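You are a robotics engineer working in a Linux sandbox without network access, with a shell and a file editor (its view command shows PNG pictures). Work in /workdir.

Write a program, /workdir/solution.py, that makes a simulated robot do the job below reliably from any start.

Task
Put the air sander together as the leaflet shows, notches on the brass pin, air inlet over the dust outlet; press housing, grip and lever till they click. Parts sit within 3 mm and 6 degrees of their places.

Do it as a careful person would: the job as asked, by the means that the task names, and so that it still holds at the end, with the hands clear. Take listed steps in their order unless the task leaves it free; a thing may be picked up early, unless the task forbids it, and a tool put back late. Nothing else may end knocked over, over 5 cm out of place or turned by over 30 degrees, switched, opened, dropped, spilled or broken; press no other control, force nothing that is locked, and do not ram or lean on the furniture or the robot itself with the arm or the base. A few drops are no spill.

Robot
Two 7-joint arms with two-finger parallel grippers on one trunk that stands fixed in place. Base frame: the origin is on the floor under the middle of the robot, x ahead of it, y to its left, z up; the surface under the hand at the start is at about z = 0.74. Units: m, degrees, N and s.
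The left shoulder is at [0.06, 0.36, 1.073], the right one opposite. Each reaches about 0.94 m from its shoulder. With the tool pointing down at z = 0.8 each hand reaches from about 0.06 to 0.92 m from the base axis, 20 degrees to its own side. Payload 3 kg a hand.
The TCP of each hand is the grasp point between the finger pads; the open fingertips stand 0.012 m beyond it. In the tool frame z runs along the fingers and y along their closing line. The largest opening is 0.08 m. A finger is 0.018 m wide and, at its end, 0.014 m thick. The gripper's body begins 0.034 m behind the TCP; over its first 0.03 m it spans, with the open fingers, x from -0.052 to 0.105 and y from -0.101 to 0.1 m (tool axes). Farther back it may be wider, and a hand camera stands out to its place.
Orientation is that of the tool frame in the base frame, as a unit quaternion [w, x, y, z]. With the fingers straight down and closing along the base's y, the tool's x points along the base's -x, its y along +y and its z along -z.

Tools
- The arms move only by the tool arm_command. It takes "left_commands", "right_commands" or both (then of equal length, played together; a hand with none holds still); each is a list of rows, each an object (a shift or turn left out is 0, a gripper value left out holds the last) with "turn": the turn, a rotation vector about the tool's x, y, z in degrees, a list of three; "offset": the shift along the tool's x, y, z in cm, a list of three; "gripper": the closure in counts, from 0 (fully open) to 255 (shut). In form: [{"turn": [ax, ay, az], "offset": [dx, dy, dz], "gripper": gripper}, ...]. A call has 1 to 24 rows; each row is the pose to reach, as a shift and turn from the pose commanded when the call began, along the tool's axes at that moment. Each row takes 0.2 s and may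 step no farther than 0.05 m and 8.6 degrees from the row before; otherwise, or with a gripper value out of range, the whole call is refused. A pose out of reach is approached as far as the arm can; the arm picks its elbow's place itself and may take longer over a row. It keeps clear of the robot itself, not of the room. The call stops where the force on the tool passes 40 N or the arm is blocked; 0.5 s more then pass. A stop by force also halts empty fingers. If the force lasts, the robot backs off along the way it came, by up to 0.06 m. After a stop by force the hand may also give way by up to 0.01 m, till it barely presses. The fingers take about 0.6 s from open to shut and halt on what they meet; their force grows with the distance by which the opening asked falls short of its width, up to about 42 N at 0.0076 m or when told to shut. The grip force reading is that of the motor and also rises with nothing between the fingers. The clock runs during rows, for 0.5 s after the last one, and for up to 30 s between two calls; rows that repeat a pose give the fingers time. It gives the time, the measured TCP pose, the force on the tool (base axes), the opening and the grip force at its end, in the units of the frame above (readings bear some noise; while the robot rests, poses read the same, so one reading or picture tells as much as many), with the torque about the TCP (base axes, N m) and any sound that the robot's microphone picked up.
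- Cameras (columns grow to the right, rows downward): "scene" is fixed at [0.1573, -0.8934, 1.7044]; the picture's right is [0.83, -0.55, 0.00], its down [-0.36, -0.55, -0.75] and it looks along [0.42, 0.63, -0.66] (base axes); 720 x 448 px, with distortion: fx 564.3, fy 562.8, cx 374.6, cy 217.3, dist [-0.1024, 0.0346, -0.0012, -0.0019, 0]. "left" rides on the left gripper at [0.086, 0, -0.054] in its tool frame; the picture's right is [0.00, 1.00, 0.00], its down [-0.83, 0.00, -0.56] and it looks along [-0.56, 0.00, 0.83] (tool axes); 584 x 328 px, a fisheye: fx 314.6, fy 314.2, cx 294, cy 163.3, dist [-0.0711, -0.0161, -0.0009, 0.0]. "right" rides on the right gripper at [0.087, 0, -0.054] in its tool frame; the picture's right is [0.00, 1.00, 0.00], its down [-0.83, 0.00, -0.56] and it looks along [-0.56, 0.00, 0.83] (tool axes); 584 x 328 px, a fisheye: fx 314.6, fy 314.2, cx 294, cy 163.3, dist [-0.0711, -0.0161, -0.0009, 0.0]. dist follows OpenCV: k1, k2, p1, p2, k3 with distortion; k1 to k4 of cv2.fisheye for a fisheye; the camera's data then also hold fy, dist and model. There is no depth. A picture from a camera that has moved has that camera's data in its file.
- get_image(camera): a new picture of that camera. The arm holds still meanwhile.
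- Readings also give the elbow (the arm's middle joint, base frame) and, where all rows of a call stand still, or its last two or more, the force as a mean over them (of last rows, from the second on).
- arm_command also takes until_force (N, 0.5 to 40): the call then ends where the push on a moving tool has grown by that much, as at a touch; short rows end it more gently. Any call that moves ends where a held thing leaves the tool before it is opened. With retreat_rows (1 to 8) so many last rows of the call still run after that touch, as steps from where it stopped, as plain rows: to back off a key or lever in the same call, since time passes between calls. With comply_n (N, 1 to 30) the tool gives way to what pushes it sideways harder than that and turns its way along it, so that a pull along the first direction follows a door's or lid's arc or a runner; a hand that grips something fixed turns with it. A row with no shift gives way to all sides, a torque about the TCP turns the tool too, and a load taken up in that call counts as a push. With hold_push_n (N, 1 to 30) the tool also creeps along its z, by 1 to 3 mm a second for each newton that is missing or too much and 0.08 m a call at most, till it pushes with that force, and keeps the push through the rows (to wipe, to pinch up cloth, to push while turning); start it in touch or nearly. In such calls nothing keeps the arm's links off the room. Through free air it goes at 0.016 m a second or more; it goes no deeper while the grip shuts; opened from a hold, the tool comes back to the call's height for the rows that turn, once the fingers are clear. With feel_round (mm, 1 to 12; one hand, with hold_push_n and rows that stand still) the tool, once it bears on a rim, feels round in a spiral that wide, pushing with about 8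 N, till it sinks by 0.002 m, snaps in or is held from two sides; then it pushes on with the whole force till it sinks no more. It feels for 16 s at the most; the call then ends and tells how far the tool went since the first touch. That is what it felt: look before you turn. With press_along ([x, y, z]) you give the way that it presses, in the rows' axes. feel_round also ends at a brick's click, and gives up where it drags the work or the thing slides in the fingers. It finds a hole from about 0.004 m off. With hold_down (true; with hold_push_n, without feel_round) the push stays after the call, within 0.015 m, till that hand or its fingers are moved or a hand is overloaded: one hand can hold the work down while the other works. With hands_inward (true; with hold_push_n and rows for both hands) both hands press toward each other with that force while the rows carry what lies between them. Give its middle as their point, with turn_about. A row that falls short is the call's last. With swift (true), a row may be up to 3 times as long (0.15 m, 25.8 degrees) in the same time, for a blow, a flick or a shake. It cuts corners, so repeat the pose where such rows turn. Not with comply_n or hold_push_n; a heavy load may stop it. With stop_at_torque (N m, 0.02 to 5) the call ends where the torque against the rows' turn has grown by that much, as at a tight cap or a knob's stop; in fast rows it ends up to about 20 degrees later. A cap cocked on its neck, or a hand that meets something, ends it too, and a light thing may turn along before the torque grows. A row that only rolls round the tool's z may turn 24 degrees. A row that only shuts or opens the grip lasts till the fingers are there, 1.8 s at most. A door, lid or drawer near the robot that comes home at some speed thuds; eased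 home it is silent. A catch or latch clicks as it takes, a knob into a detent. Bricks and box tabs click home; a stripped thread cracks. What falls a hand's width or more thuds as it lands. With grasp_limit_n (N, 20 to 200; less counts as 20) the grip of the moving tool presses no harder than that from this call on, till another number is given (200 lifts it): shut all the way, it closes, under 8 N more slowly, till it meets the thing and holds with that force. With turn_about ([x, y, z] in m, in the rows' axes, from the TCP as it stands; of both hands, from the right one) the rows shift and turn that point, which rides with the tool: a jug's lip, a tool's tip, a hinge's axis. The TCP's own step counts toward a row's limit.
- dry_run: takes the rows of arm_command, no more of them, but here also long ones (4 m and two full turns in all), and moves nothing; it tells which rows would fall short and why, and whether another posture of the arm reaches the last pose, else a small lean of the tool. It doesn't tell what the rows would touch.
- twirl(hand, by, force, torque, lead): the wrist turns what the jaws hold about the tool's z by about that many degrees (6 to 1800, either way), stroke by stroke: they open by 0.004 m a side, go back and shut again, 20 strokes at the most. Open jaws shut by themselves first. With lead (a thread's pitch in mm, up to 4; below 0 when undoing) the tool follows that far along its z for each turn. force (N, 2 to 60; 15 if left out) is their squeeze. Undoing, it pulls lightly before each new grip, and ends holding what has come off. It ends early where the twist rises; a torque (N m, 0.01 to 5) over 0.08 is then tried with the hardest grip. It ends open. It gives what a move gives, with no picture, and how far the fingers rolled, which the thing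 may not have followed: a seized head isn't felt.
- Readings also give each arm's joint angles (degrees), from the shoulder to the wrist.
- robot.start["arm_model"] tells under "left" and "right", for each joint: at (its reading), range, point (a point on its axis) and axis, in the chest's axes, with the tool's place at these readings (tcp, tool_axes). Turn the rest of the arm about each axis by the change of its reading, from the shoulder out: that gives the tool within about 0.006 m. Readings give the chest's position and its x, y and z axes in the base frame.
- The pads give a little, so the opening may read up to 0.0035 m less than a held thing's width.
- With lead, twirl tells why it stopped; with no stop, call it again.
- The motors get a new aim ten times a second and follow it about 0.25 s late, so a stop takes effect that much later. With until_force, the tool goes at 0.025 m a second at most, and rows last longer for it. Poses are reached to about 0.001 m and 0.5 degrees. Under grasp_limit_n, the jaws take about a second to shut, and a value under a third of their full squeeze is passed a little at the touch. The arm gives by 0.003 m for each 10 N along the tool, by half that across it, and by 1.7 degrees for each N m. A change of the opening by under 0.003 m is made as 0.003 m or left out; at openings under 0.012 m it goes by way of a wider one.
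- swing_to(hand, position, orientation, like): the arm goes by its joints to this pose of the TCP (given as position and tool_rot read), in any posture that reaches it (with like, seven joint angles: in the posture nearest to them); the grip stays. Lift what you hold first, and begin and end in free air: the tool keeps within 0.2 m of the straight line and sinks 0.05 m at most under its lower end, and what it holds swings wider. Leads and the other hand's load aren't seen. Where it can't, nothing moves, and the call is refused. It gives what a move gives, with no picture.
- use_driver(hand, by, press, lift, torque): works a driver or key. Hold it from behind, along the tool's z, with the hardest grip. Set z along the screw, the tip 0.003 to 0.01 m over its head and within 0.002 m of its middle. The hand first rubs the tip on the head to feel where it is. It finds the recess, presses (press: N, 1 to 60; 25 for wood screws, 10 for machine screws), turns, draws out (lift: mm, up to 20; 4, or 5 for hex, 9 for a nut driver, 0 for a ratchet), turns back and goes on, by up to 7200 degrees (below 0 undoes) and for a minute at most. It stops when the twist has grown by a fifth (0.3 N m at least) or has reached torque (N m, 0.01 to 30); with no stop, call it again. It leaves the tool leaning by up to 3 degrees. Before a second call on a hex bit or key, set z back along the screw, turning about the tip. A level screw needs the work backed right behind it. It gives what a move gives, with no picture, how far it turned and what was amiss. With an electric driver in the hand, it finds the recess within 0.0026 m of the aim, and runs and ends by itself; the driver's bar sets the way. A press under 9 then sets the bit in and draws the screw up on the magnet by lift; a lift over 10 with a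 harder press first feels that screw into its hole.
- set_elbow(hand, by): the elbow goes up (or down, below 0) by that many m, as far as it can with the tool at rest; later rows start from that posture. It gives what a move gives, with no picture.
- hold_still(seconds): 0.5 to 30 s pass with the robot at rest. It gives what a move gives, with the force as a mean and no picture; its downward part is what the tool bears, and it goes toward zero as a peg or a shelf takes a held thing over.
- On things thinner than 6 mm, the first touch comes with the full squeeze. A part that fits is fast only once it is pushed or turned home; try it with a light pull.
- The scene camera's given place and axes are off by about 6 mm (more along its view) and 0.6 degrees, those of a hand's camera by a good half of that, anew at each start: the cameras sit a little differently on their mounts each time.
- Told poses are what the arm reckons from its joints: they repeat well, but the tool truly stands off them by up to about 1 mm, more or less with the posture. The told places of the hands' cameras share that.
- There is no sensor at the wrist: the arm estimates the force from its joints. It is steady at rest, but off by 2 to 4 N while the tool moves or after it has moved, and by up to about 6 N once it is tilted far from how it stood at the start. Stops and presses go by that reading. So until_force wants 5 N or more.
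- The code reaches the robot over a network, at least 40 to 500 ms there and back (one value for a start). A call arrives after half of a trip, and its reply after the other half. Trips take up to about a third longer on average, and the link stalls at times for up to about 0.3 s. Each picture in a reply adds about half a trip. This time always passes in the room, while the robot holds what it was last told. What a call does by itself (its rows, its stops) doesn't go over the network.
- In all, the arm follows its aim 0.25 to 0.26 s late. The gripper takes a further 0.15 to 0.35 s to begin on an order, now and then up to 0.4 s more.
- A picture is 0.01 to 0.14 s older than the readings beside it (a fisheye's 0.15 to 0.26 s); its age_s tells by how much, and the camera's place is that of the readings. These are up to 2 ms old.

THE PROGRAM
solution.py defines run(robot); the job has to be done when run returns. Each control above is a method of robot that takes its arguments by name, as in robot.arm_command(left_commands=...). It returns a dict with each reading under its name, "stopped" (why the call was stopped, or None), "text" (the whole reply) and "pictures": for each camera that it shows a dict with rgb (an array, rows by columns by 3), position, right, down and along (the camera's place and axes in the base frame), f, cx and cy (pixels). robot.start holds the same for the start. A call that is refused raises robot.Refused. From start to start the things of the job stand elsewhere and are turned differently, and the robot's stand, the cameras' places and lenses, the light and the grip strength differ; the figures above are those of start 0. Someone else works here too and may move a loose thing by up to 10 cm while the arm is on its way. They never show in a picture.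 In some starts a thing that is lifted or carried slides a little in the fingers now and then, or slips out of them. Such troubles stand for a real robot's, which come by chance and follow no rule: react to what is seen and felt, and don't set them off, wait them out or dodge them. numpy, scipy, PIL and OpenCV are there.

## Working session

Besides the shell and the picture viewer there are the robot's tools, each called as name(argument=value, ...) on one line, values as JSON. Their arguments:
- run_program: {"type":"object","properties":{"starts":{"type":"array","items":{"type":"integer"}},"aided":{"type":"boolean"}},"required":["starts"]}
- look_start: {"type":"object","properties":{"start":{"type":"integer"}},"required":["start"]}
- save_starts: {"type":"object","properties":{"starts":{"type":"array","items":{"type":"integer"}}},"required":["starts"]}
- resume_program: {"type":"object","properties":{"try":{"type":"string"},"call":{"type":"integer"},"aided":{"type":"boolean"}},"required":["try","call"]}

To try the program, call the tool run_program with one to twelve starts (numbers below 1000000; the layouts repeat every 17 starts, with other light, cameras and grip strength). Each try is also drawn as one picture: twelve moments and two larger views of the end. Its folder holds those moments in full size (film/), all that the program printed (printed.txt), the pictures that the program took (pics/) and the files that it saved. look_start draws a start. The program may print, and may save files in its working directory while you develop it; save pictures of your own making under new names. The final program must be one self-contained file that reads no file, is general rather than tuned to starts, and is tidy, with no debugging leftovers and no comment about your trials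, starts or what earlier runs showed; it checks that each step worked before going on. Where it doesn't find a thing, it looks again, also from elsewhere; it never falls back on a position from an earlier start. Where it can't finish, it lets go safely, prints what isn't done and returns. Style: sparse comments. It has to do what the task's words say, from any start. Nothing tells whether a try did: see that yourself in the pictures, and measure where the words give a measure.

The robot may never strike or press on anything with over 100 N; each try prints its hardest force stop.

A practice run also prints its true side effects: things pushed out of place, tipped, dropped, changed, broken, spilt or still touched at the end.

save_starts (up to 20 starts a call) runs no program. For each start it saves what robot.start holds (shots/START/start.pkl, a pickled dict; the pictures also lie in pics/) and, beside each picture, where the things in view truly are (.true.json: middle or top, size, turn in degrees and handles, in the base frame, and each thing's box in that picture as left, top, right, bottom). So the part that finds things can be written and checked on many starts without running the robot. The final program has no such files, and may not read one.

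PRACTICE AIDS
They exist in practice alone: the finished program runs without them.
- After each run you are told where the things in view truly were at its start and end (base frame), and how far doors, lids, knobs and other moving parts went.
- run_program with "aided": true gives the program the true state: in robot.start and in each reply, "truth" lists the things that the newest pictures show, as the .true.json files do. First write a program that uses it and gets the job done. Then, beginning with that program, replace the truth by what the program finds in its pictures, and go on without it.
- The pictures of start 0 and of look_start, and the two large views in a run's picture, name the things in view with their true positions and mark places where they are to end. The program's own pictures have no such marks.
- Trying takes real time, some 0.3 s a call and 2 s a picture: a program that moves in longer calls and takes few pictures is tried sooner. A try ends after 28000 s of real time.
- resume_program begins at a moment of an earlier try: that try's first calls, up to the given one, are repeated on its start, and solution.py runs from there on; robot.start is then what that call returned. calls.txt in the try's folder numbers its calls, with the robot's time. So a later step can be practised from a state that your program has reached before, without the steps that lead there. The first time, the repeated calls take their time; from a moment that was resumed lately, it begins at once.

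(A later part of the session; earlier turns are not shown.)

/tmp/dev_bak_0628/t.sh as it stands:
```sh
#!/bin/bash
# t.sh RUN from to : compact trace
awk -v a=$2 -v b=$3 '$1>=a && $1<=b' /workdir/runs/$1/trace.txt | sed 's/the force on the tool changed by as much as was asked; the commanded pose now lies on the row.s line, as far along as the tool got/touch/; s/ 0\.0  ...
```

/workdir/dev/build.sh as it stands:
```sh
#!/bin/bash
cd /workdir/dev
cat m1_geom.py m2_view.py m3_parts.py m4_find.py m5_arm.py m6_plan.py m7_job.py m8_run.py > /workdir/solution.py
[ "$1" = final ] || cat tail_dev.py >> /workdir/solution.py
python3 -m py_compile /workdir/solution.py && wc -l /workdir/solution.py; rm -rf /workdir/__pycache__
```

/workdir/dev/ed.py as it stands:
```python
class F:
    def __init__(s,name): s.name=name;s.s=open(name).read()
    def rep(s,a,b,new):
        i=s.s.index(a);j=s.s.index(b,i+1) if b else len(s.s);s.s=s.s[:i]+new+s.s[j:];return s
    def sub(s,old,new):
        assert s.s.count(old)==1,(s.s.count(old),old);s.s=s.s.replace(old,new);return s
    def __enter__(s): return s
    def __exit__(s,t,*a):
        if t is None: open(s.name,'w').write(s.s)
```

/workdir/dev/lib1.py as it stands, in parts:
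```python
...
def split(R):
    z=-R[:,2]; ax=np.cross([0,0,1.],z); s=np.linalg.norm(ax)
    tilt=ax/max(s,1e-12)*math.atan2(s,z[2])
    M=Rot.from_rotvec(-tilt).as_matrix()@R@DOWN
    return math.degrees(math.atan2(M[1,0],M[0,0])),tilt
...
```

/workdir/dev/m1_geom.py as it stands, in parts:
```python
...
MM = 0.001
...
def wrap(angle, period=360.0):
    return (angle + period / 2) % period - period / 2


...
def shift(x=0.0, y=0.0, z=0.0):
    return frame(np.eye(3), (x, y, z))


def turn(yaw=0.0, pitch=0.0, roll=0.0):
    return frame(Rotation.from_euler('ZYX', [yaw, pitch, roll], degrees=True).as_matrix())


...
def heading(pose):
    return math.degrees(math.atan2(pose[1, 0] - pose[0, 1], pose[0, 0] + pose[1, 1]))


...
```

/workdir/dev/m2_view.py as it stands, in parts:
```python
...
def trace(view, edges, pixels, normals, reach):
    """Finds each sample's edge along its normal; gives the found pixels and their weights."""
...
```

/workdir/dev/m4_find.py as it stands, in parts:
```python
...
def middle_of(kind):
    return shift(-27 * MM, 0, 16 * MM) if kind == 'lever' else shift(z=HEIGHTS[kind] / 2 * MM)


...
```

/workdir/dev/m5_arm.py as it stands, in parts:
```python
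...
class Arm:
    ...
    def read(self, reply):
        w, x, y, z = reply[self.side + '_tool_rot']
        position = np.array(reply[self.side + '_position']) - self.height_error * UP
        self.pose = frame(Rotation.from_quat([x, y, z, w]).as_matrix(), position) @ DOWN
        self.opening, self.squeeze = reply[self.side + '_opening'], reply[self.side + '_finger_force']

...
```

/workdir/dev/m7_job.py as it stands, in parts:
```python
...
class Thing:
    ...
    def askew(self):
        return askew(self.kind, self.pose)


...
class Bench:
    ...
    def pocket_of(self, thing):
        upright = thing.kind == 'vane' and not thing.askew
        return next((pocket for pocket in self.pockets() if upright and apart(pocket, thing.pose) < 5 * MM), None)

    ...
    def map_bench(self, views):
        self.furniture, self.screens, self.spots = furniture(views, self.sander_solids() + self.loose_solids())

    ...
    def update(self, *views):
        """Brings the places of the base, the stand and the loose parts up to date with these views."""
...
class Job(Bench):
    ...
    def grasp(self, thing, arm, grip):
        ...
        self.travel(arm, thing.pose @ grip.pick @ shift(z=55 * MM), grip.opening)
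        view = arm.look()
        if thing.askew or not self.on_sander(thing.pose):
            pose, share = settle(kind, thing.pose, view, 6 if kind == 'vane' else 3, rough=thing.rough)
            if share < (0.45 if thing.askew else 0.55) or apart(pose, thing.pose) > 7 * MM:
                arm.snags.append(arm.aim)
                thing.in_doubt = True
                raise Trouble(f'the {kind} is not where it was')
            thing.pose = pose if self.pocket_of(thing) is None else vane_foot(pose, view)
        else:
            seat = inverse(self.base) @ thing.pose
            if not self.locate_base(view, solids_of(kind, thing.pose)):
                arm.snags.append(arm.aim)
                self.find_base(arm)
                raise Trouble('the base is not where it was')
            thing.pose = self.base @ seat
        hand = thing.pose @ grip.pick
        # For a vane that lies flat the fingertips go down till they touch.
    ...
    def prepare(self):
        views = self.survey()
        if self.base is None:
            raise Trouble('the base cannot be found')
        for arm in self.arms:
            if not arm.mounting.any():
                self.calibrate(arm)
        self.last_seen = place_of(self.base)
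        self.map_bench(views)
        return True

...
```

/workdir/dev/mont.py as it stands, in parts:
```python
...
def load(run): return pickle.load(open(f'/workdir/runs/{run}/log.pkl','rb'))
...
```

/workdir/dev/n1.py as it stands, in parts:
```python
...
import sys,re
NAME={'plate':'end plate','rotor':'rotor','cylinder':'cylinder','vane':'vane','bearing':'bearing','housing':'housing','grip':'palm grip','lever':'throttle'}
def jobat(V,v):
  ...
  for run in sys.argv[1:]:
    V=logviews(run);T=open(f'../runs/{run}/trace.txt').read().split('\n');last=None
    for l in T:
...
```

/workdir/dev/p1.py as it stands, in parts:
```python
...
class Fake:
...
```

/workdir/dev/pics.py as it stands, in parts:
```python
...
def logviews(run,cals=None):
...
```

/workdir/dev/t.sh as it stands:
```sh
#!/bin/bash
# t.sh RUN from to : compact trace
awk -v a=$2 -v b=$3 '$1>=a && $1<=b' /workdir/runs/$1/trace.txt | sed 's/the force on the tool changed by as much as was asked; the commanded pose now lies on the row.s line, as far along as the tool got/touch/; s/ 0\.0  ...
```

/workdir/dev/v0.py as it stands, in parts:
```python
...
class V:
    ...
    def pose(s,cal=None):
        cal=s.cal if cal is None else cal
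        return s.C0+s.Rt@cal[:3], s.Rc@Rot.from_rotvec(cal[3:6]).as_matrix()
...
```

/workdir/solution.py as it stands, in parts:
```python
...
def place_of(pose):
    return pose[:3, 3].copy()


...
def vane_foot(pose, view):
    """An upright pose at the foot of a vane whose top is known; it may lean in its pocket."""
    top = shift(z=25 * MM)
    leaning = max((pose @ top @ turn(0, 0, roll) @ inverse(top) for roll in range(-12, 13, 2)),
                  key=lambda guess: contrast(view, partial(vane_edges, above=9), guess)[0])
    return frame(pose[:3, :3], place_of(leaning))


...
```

```bash
cd /workdir/dev; ./t.sh 031_start6 120 850 150 | grep -v "> relocate\|= relocate\|fit " | cut -c1-150 | head -150
```

```text
 122 settle vane -> ([812.74 -53.82 746.30 | 92.6] 0.77)
 122 foot [812.74 -53.82 746.30 | 92.6] -> [807.55 -54.05 746.85 | 92.6]
 125 = lower 2.50 7 [-242 -11 970] -> -0.04
 127 > put_aside right
 133 = lower 1.00 6 -> -0.25
 135 > inspect vane[488.01 -76.27 740.03 | 0.1 -0.1 -1.2]
 144 locate vane -> ([487.64 -107.35 741.61 | 179.1 0.0 90.0] 1.00)
 144 > pick vane[487.64 -107.35 741.40 | 179.1 0.0 90.0] right Grip([0.00 10.60 12.50 | -90.0 -90.0 0.0] w9/20 c0.0 0)
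 148 settle vane -> ([487.97 -106.89 741.40 | 179.2 0.0 90.0] 1.00)
 153 = lower 1.00 7 [ 0 0 1000] -> 2.53
 161 = lower 1.50 6 -> 0.11
 163 > search vane
 180 > follow_hunches vane (view168 view171 view180)
 180 hunches vane [[783, -129, 753], [572, -240, 750]]
 180 > inspect vane[782.95 -116.96 752.60 | 0.0 0.0 90.0]
 194 locate vane -> ([791.01 -139.22 744.02 | -160.0 -0.0 90.0] 0.93)
 194 = follow_hunches -> True
 194 > inspect vane[791.01 -139.22 741.40 | -160.0 -0.0 90.0]
 202 locate vane -> ([790.79 -139.15 744.14 | -159.7 0.0 90.0] 0.93)
 202 > make_way vane[790.79 -139.15 741.40 | -159.7 0.0 90.0] vane 1
 202 > inspect housing[712.80 -94.79 740.00 | -107.7]
 206 settle housing -> ([713.23 -98.35 740.00 | -108.7] 0.78)
 206 > pick housing[713.23 -98.35 740.00 | -108.7] right Grip([49.00 0.00 61.00 | 180.0] w24/42 c0.0 0)
 210 settle housing -> ([713.50 -98.73 740.00 | -107.9] 0.80)
 213 = lower 2.50 7 [ 0 0 1000] -> 0.13
 216 > put_aside right
 221 = lower 1.00 6 -> 5.22
 223 > inspect vane[816.77 -93.55 746.30 | 92.5]
 229 settle vane -> ([817.15 -93.46 746.30 | 92.4] 1.00)
 229 > inspect vane[817.15 -93.46 746.30 | 92.4]
 231 settle vane -> ([816.93 -93.54 746.30 | 92.4] 1.00)
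 231 > pick vane[816.93 -93.54 746.30 | 92.4] right Grip([-0.00 -2.92 30.82 | -90.0 -14.0 0.0] w9/20 c3.2 0)
 235 settle vane -> ([816.78 -93.51 746.30 | 92.4] 1.00)
 235 foot [816.78 -93.51 746.30 | 92.4] -> [815.90 -93.55 746.32 | 92.4]
 238 = lower 2.50 7 [-242 -10 970] -> 0.70
 242 REFUSED swing_to it found no way there; nothing moved
 244 > put_aside right
 247 = lower 1.00 6 -> 5.16
 249 > inspect vane[679.99 -147.81 740.02 | 0.2 0.0 0.9]
 257 locate vane -> ([680.76 -173.03 740.82 | 179.9 0.0 90.0] 1.00)
 257 > pick vane[680.76 -173.03 741.40 | 179.9 0.0 90.0] right Grip([0.00 10.60 12.50 | -90.0 -90.0 0.0] w9/20 c0.0 0)
 261 settle vane -> ([680.56 -173.03 741.40 | 180.0 0.0 90.0] 0.99)
 264 = lower 1.00 7 [ 0 0 1000] -> 2.53
 271 = lower 1.50 6 -> 0.23
 273 > search vane
 290 > follow_hunches vane (view278 view281 view290)
 290 hunches vane [[799, -131, 749], [776, -134, 746], [576, -240, 750]]
 290 > inspect vane[798.50 -118.62 749.25 | 0.0 0.0 90.0]
 304 locate vane -> ([787.09 -129.76 745.07 | 8.0 90.0 0.0] 0.27)
 308 locate vane -> ([793.45 -110.98 746.51 | -73.1 90.0 0.0] 0.25)
 308 > inspect vane[775.56 -121.72 746.00 | 0.0 0.0 90.0]
 316 locate vane -> ([816.18 -129.18 747.41 | -84.7 -0.0 90.0] 0.45)
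 320 locate vane -> ([799.04 -132.29 743.94 | -178.0 0.0 90.0] 0.23)
 320 > inspect vane[576.00 -227.50 750.00 | 0.0 0.0 90.0]
 329 locate vane -> (None 0.00)
 333 locate vane -> ([566.95 -234.24 737.53 | -149.7 0.0 90.0] 0.21)
 333 > inspect vane[664.07 50.65 805.00 | -84.2 0.0 90.0]
 343 locate vane -> (None 0.00)
 347 locate vane -> (None 0.00)
 347 = follow_hunches -> False
 347 > survey 
 374 = survey -> <6>
 374 > follow_hunches vane <9>
 374 hunches vane [[796, -130, 749], [776, -130, 748], [576, -236, 750]]
 374 > inspect vane[795.88 -117.50 749.29 | 0.0 0.0 90.0]
 386 locate vane -> ([791.97 -131.60 746.99 | 96.0 0.0 90.0] 0.43)
 390 locate vane -> ([800.80 -134.98 745.23 | 105.8 90.0 0.0] 0.24)
 390 > inspect vane[776.00 -117.50 748.00 | 0.0 0.0 90.0]
 398 locate vane -> ([791.53 -131.85 747.34 | 97.2 0.0 90.0] 0.43)
 402 locate vane -> ([799.41 -132.47 743.92 | -176.4 0.0 90.0] 0.24)
 402 > inspect vane[576.00 -223.50 750.00 | 0.0 0.0 90.0]
 411 locate vane -> (None 0.00)
 415 locate vane -> (None 0.00)
 415 > inspect vane[664.07 50.65 805.00 | -84.2 0.0 90.0]
 424 locate vane -> (None 0.00)
 428 locate vane -> (None 0.00)
 428 = follow_hunches -> False
 428 > survey 
 456 = survey -> <6>
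 456 > follow_hunches vane <15>
 456 hunches vane [[796, -130, 749], [776, -130, 748], [576, -236, 750]]
 456 = follow_hunches -> False
 456 > inspect vane[817.69 -132.98 746.30 | 92.7]
 465 settle vane -> ([817.75 -133.71 746.30 | 92.8] 1.00)
 465 > search vane
 482 > follow_hunches vane (view469 view472 view482)
 482 hunches vane [[799, -130, 749], [775, -135, 747]]
 482 > inspect vane[798.67 -117.90 748.53 | 0.0 0.0 90.0]
 497 locate vane -> ([791.70 -131.92 747.71 | 96.3 0.0 90.0] 0.42)
 501 locate vane -> ([800.44 -134.83 745.87 | 105.6 90.0 0.0] 0.26)
 501 > inspect vane[775.27 -122.41 746.73 | 0.0 0.0 90.0]
 509 locate vane -> ([791.87 -131.81 747.19 | 97.2 0.0 90.0] 0.43)
 513 locate vane -> ([798.39 -107.50 744.10 | 1.6 0.0 90.0] 0.22)
 513 > inspect vane[664.07 50.65 805.00 | -84.2 0.0 90.0]
 522 locate vane -> (None 0.00)
 526 locate vane -> (None 0.00)
 526 = follow_hunches -> False
 526 > survey 
 554 = survey -> <6>
 554 > follow_hunches vane <9>
 554 hunches vane [[797, -130, 749], [776, -131, 747]]
 554 > inspect vane[797.03 -117.82 748.58 | 0.0 0.0 90.0]
 567 locate vane -> ([816.89 -128.75 747.03 | -83.3 0.0 90.0] 0.43)
 571 locate vane -> ([798.27 -106.67 742.45 | 2.1 0.0 90.0] 0.24)
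 571 > inspect vane[776.00 -118.70 746.80 | 0.0 0.0 90.0]
 579 locate vane -> ([789.87 -131.75 747.57 | 95.3 0.0 90.0] 0.49)
 583 locate vane -> ([799.10 -106.86 743.05 | 0.4 -0.0 90.0] 0.25)
 583 > inspect vane[664.07 50.65 805.00 | -84.2 0.0 90.0]
 592 locate vane -> (None 0.00)
 596 locate vane -> (None 0.00)
 596 = follow_hunches -> False
 596 > survey 
 623 = survey -> <6>
 623 > follow_hunches vane <15>
 623 hunches vane [[797, -130, 748], [776, -130, 748]]
 623 = follow_hunches -> False
 623 > inspect vane[818.13 -132.88 746.30 | 92.9]
 632 settle vane -> ([817.03 -133.60 746.30 | 92.8] 1.00)
 632 > pick vane[817.03 -133.60 746.30 | 92.8] right Grip([0.00 0.00 29.00 | -90.0] w9/20 c2.3 0)
 636 settle vane -> ([817.85 -133.57 746.30 | 92.8] 1.00)
 636 foot [817.85 -133.57 746.30 | 92.8] -> [817.85 -133.57 746.30 | 92.8]
 640 = lower 2.50 7 [ 0 0 1000] -> -0.17
 644 REFUSED swing_to it found no way there; nothing moved
 646 > put_aside right
 649 = lower 1.00 6 -> 6.89
 651 > search vane
 668 > follow_hunches vane (view655 view658 view668)
 668 hunches vane [[799, -130, 748], [776, -134, 746], [772, -140, 754], [568, -236, 742]]
 668 > inspect vane[568.00 -223.50 742.00 | 0.0 0.0 90.0]
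 676 locate vane -> ([594.54 -169.89 745.05 | -101.3 90.0 0.0] 0.83)
 676 = follow_hunches -> True
 676 > inspect vane[679.98 -147.95 740.01 | 0.1 0.1 0.2]
 684 locate vane -> ([681.83 -145.59 739.95 | 177.3] 0.99)
 684 > pick vane[681.83 -145.59 740.00 | 177.3] right Grip([0.00 0.00 29.00 | -90.0] w9/20 c1.5 0)
 696 settle vane -> ([679.93 -147.13 740.00 | 177.4] 1.00)
 699 = lower 2.50 7 [ 0 0 1000] -> 0.53
 707 > search vane
 718 > follow_hunches vane (view712 view715 view718)
 718 hunches vane [[676, -141, 749], [798, -130, 749], [777, -140, 746]]
 718 > inspect vane[675.76 -128.79 749.38 | 0.0 0.0 90.0]
 726 locate vane -> ([679.54 -125.90 740.89 | 0.0 0.0 90.0] 1.00)
 726 = follow_hunches -> True
 726 > inspect vane[594.54 -169.89 744.90 | -101.3 90.0 0.0]
 734 locate vane -> ([573.10 -232.39 764.11 | 169.6 -20.4 -173.8] 0.88)
 734 > pick vane[564.10 -233.48 741.85 | 169.6 -20.4 6.2] right Grip([0.00 2.92 30.82 | -90.0 14.0 0.0] w9/20 c10.0 0)
 738 settle vane -> ([568.72 -234.49 741.85 | 169.8 -20.4 6.2] 0.51)
 745 = lower 2.50 7 [383 282 880] -> 3.57
 745 X pick Trouble('the hand met something on its way to the vane')
 745 > inspect vane[568.72 -234.49 741.85 | 169.8 -20.4 6.2]
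 754 locate vane -> ([565.60 -231.38 741.95 | 90.4 0.0 90.0] 0.42)
```

```bash
cd /workdir/dev; ./t.sh 031_start14 385 470 170 | grep -v "> relocate\|= relocate"; ./t.sh 031_start14 640 704 170 | grep -v "> relocate\|= relocate"; ./t.sh 031_start3 820 884 170 | grep -v "> relocate\|= relocate"
```

```text
 387 locate vane -> ([507.19 -197.31 741.53 | -175.0 0.0 90.0] 1.00)
 387 > pick vane[507.19 -197.31 741.40 | -175.0 0.0 90.0] right Grip([0.00 10.60 12.50 | -90.0 -90.0 0.0] w9/20 c0.0 0)
 391 settle vane -> ([507.31 -196.51 741.40 | -174.8 0.0 90.0] 1.00)
 394 = lower 1.00 7 [ 0 0 1000] -> 3.33
 403 = lower 1.50 6 -> 0.05
 405 > search vane
 417 > follow_hunches vane (view410 view413 view417)
 417 hunches vane [[866, -308, 750]]
 417 > inspect vane[865.63 -295.03 750.43 | 0.0 0.0 90.0]
 424 locate vane -> ([878.12 -305.48 747.24 | -79.7 0.0 90.0] 0.81)
 424 = follow_hunches -> True
 424 > inspect vane[878.12 -305.48 747.40 | -79.7 0.0 90.0]
 432 locate vane -> ([853.47 -310.03 747.78 | 100.5 0.0 90.0] 0.81)
 432 > pick vane[853.47 -310.03 747.40 | 100.5 0.0 90.0] right Grip([-0.09 12.21 8.00 | 98.3 -77.9 171.5] w2/20 c13.2 0)
 436 settle vane -> ([848.32 -310.79 747.40 | 100.4 0.0 90.0] 0.51)
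 439 = lower 1.00 7 [-206 -31 978] -> 12.14
 439 X pick Trouble('the hand met something on its way to the vane')
 439 > inspect vane[848.32 -310.79 747.40 | 100.4 0.0 90.0]
 448 locate vane -> ([878.18 -305.64 747.56 | -80.0 0.0 90.0] 0.81)
 448 > pick vane[878.18 -305.64 747.40 | -80.0 0.0 90.0] right Grip([-0.75 12.21 13.19 | 138.3 71.8 49.7] w2/26 c15.7 0)
 452 settle vane -> ([878.20 -304.98 747.40 | -79.6 0.0 90.0] 0.59)
 455 = lower 1.00 7 [-190 -85 978] -> 2.69
 457 > put_aside right
 464 = lower 1.00 6 -> 5.64
 466 > inspect vane[546.69 -453.53 741.44 | -58.8 -0.5 88.0]
 649 > follow_hunches vane (view642 view645 view649)
 649 hunches vane [[787, -207, 752]]
 649 > inspect vane[786.61 -194.67 751.62 | 0.0 0.0 90.0]
 656 locate vane -> ([796.55 -197.65 742.10 | -22.9 0.0 90.0] 0.99)
 656 = follow_hunches -> True
 656 > inspect vane[796.55 -197.65 741.40 | -22.9 0.0 90.0]
 664 locate vane -> ([797.06 -197.25 741.07 | -22.7 0.0 90.0] 0.99)
 664 > pick vane[797.06 -197.25 741.40 | -22.7 0.0 90.0] right Grip([-9.13 10.60 16.93 | 180.0 -16.1 90.0] w2/39 c11.2 0)
 668 settle vane -> ([796.31 -197.18 741.40 | -22.6 0.0 90.0] 0.68)
 673 = lower 1.00 7 [ 0 0 1000] -> 3.33
 675 X pick Trouble('the fingers missed the vane')
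 675 > inspect vane[796.31 -197.18 741.40 | -22.6 0.0 90.0]
 684 locate vane -> ([800.60 -191.63 741.38 | -9.1 0.0 90.0] 0.99)
 684 > pick vane[800.60 -191.63 741.40 | -9.1 0.0 90.0] right Grip([-0.00 10.60 12.50 | 0.0 15.4 -90.0] w2/36 c9.6 0)
 688 settle vane -> ([800.38 -191.33 741.40 | -9.0 0.0 90.0] 0.97)
 693 = lower 1.00 7 [ 0 0 1000] -> 3.03
 695 > put_aside right
 702 = lower 1.00 6 -> 4.87
 704 > inspect vane[457.76 -89.17 741.41 | 29.9 -0.1 89.9]
 829 > follow_hunches vane (view823 view826 view829)
 829 hunches vane [[717, -185, 749], [620, -240, 750]]
 829 > inspect vane[716.64 -172.39 748.96 | 0.0 0.0 90.0]
 837 locate vane -> ([709.30 -192.81 745.70 | -27.2 -51.5 -97.7] 1.00)
 837 = follow_hunches -> True
 837 > inspect vane[722.95 -171.97 744.70 | -27.2 -51.5 82.3]
 845 locate vane -> ([709.48 -192.56 745.69 | -26.5 -46.1 -98.1] 1.00)
 845 > pick vane[722.78 -171.53 744.49 | -26.5 -46.1 81.9] right Grip([-1.79 10.10 19.18 | -44.6 17.6 -84.1] w2/41 c8.1 0)
 849 settle vane -> ([722.45 -171.33 744.49 | -28.0 -46.1 81.9] 0.95)
 854 = lower 2.50 7 [ 0 0 1000] -> -0.04
 856 X pick Trouble('the fingers missed the vane')
 856 > inspect vane[722.45 -171.33 744.49 | -28.0 -46.1 81.9]
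 865 locate vane -> ([723.81 -187.35 743.31 | 178.2 0.0 90.0] 0.88)
 865 > pick vane[723.81 -187.35 741.40 | 178.2 0.0 90.0] right Grip([8.00 10.60 12.29 | 180.0 -2.2 90.0] w2/34 c7.8 0)
 869 settle vane -> ([725.64 -186.99 741.40 | 178.1 0.0 90.0] 0.80)
 873 = lower 1.00 7 [ 0 0 1000] -> 2.26
 875 > put_aside right
 881 = lower 1.00 6 -> 4.81
 883 > withdraw 
```

```bash
cd /workdir/dev; cat > q5.py <<'EOF'
from dv import *
import glob,re
from n1 import NAME
def P(s):
    a=[float(x) for x in s.replace('|',' ').split()];return shift(*np.array(a[:3])*MM)@turn(*a[3:])
rows=[];lev=[]
for d in sorted(glob.glob('/workdir/runs/0[23]*/trace.txt')):
    run=d.split('/')[-2];T=open(d).read().split('\n');L=None
    L={l['n']:l for l in pickle.load(open(d.replace('trace.txt','log.pkl'),'rb')) if l['kind']=='pic'}
    first=next((l for l in L.values() if l.get('loose') and l['tag']!='old'),None)
    tl=next((t for l in L.values() for t in l['truth'] or [] if 'throttle' in t['name']),None)
    if first and tl and 'start' in run:
        for k,p in first['loose']:
            if k=='lever': lev.append((run,round(np.linalg.norm((p@middle_of(k))[:2,3]-tl['centre'][:2])*1e3),round(wrap(heading(p)-tl['yaw']))))
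    for i,l in enumerate(T):
        m=re.match(r'\s*(\d+)\s+> pick (\w+)\[([^\]]*)\]',l)
        if not m: continue
        kind,p0=m[2],P(m[3])
        if not askew(kind,p0) or kind in('housing','lever'): continue
        s=next((re.match(r'\s*(\d+)\s+settle \w+ -> \(\[([^\]]*)\] ([\d.]+)',x) for x in T[i+1:i+4] if 'settle' in x),None)
        if not s or int(s[1]) not in L: continue
        p1=P(s[2]);tr=[np.array(t['centre']) for n in L if abs(n-int(s[1]))<12 and n<=int(s[1]) for t in L[n]['truth'] or [] if NAME[kind] in t['name'] and 'stand' not in t['name']]
        if not tr: continue
        c=min(tr,key=lambda c:np.linalg.norm(c-(p0@middle_of(kind))[:3,3]))
        rows.append((float(s[3]),*(np.linalg.norm((p@middle_of(kind))[:2,3]-c[:2])*1e3 for p in(p0,p1)),kind,run,s[1]))
for lo,hi in((0,.6),(.6,.7),(.7,.8),(.8,.9),(.9,1.1)):
    r=[x for x in rows if lo<=x[0]<hi];print(lo,len(r),np.mean([x[1:3] for x in r],0),[f'{x[3][:3]}{x[1]:.1f}>{x[2]:.1f}' for x in r][:22] if lo<.8 else '')
print([l for l in lev if l[1]>3 or abs(l[2])>8],len(lev))
EOF
python3 q5.py
```

```text
0 6 [103.71 103.41] ['gri254.6>253.6', 'van0.3>5.4', 'van0.2>0.8', 'van146.4>143.5', 'van97.7>99.2', 'van123.0>118.0']
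0.6 4 [0.4  0.98] ['van0.1>0.9', 'van0.2>1.2', 'van1.0>1.2', 'van0.3>0.6']
0.7 3 [0.72 1.23] ['gri0.7>2.3', 'van0.8>0.9', 'van0.6>0.5']
0.8 36 [0.75 1.17] 
0.9 58 [0.73 0.86] 
[('020_start12', 6, 0), ('020_start15', 6, 1), ('020_start16', 4, 0), ('020_start7', 4, 0), ('020_start9', 4, -1), ('021_start0', 355, -98), ('022_start15', 6, 1), ('022_start16', 4, 0), ('022_start7', 4, 0), ('023_start17', 5, 0), ('023_start18', 7, 0), ('023_start20', 6, -1), ('023_start23', 7, 0), ('023_start24', 5, 0), ('023_start25', 6, 0), ('023_start26', 5, -1), ('023_start27', 5, 0), ('023_start28', 6, -1), ('024_start53', 6, 1), ('024_start54', 5, -1), ('024_start56', 4, 1), ('024_start57', 5, 0), ('024_start58', 4, -1), ('024_start59', 7, 0), ('024_start60', 7, -1), ('024_start61', 6, 0), ('025_start61', 6, 0), ('026_start63', 4, 0), ('026_start64', 5, 0), ('026_start67', 8, 0), ('026_start68', 7, -1), ('026_start69', 5, 0), ('026_start70', 4, 0), ('026_start71', 8, -1), ('026_start73', 4, 1), ('026_start74', 6, 0), ('027_start78', 6, 0), ('027_start79', 6, -1), ('027_start80', 11, 0), ('027_start81', 7, 0), ('027_start82', 5, 0), ('027_start83', 4, 1), ('027_start85', 7, 0), ('027_start86', 6, 0), ('029_start91', 4, 0), ('030_start91', 240, -20), ('031_start6', 6, 1)] 68
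```

```bash
cd /workdir/dev; cat > q6.py <<'EOF'
from n1 import *
import glob
for run in ['031_start6','031_start3','027_start80','026_start67','026_start71','027_start78','024_start59']:
    V=logviews(run);S=[v for v in V.values() if v.tag=='prepare/survey'][:6];cal={v.side:v.mounting.copy() for v in V.values()}
    T={}
    for v in S:
        for t in v.truth: T[t['name'],tuple(t['centre'])]=t
    for mode in (0,1):
        for v in S: v.mounting=cal[v.side]*mode
        J=Job(Fake());t0=time.time();J.update(*S);out=[]
        for th in sorted(J.loose,key=lambda t:t.kind):
            tr=[np.array(t['centre']) for t in T.values() if NAME[th.kind] in t['name'] and 'stand' not in t['name'] and not(th.kind=='rotor' and 'vane' in t['name'])]
            p=(th.pose@shift(28.7*MM) if th.kind=='housing' else th.middle)[:2,3]
            out.append(f"{th.kind[:3]}{min(np.linalg.norm(p-c[:2]) for c in tr)*1e3:.1f}")
        print(run,mode,*out,f'{time.time()-t0:.0f}s')
EOF
python3 q6.py
```

```text
031_start6 0 bea5.7 cyl3.7 gri4.0 hou4.0 lev5.9 pla4.5 pla3.0 rot3.0 van4.4 van4.4 van4.4 van4.4 van4.5 10s
031_start6 1 bea2.2 cyl1.0 gri2.3 hou2.1 lev2.3 pla3.6 pla1.7 rot1.8 van1.6 van1.3 van1.8 van1.1 van2.1 9s
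031_start3 0 bea2.9 cyl2.6 gri2.2 hou2.9 lev3.5 pla3.6 pla1.0 rot1.3 van3.4 van3.8 van3.9 van3.3 van4.4 8s
031_start3 1 bea1.4 cyl0.6 gri1.6 hou0.9 lev0.3 pla0.6 pla1.9 rot0.7 van0.8 van1.4 van1.1 van1.1 van1.4 8s
027_start80 0 bea2.6 cyl7.6 gri3.9 hou10.1 lev11.4 pla4.6 pla3.9 rot5.8 van11.7 van12.3 van11.8 van12.3 van11.2 8s
027_start80 1 bea0.8 cyl4.9 gri1.0 hou0.9 lev2.0 pla1.5 pla0.7 rot2.1 van1.3 van1.2 van1.3 van1.1 van1.7 9s
026_start67 0 bea8.3 cyl5.9 gri6.1 hou1.2 lev8.1 pla6.1 pla7.5 rot5.9 van1.1 van2.1 van1.0 van2.2 van1.0 8s
026_start67 1 bea2.9 cyl1.2 gri1.4 hou1.1 lev1.6 pla1.8 pla1.4 rot0.8 van0.9 van1.4 van1.1 van1.2 van1.4 8s
026_start71 0 bea5.0 cyl3.0 gri4.2 hou3.6 lev7.9 pla2.7 pla3.2 rot1.6 van3.7 van3.4 van3.4 van3.7 van3.1 9s
026_start71 1 bea1.6 cyl1.3 gri1.8 hou1.2 lev1.4 pla1.0 pla2.0 rot0.7 van0.6 van0.6 van0.7 van0.6 van1.1 7s
027_start78 0 bea1.6 cyl1.1 gri2.0 hou1.6 lev6.3 pla1.9 pla3.6 rot1.2 van2.2 van2.4 van2.4 van2.2 van2.6 7s
027_start78 1 bea1.8 cyl1.0 gri2.0 hou1.2 lev1.6 pla1.1 pla2.0 rot0.8 van1.2 van2.1 van1.4 van1.9 van1.6 7s
024_start59 0 bea1.2 cyl0.5 gri2.2 hou1.2 lev6.6 pla1.9 pla2.5 rot4.7 van5.6 van6.4 van5.8 van6.2 van6.0 6s
024_start59 1 bea2.1 cyl1.0 gri0.3 hou0.9 lev1.2 pla1.1 pla1.1 rot0.6 van1.1 van0.3 van1.0 van0.4 van0.9 7s
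```

```bash
cd /workdir/dev; python3 - <<'EOF'
from ed import F
with F('m7_job.py') as f:
    f.sub("""            thing.pose = pose if self.pocket_of(thing) is None else vane_foot(pose, view)
""","""            if share > 0.8 or not thing.askew:
                thing.pose = pose if self.pocket_of(thing) is None else vane_foot(pose, view)
""")
    f.sub("""        self.last_seen = place_of(self.base)
        self.map_bench(views)
""","""        # With the cameras calibrated, the same views give better places.
        self.last_seen, self.loose, self.stand = place_of(self.base), [], None
        self.update(*views)
        self.map_bench(views)
""")
with F('m2_view.py') as f:
    if not f.s.startswith('\n\n'): f.s='\n'+f.s
for m in ('m3_parts.py','m5_arm.py'):
    with F(m) as f:
        if not f.s.startswith('\n\n'): f.s='\n'+f.s
EOF
./build.sh; grep -n -B3 "^# -----" ../solution.py | head -60; awk 'length>132' ../solution.py | wc -l
```

```text
2383 /workdir/solution.py
40-SETBACKS = (Trouble, ArithmeticError, ValueError, IndexError, cv2.error)
41-
42-
43:# ---------------------------------------------------------------- poses (4 x 4 matrices)
--
150-    return next(by_cost(options, *costs), (None, math.inf))
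151-
152-
153:# ---------------------------------------------------------------- pictures
--
252-    return sample(mask.astype(np.uint8), pixels, cv2.INTER_NEAREST) > 0
253-
254-
255:# ---------------------------------------------------------------- model edges
--
330-    return np.vstack(rows)
331-
332-
333:# ---------------------------------------------------------------- fitting a model to pictures
--
446-
447-
448-
449:# ---------------------------------------------------------------- the parts
--
620-         'lever': lever_edges, 'stand': stand_edges}
621-
622-
623:# ---------------------------------------------------------------- finding things on the bench
--
961-    return poses[0], float(share)
962-
963-
964:# ---------------------------------------------------------------- the arms
--
1162-        return View(picture, place_of(self.pose), self.opening, self.mounting)
1163-
1164-
1165:# ---------------------------------------------------------------- choosing grips
--
1422-    return [shift(0.48, 0, TABLE + 0.3) @ turn(yaw, spin) @ between for yaw in (0, 20, -20) for spin in range(0, 360, 15)]
1423-
1424-
1425:# ---------------------------------------------------------------- the bench and the hands on it
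--
1834-        raise Trouble('the base cannot be found')
1835-
1836-
1837:# ---------------------------------------------------------------- the job
9
```

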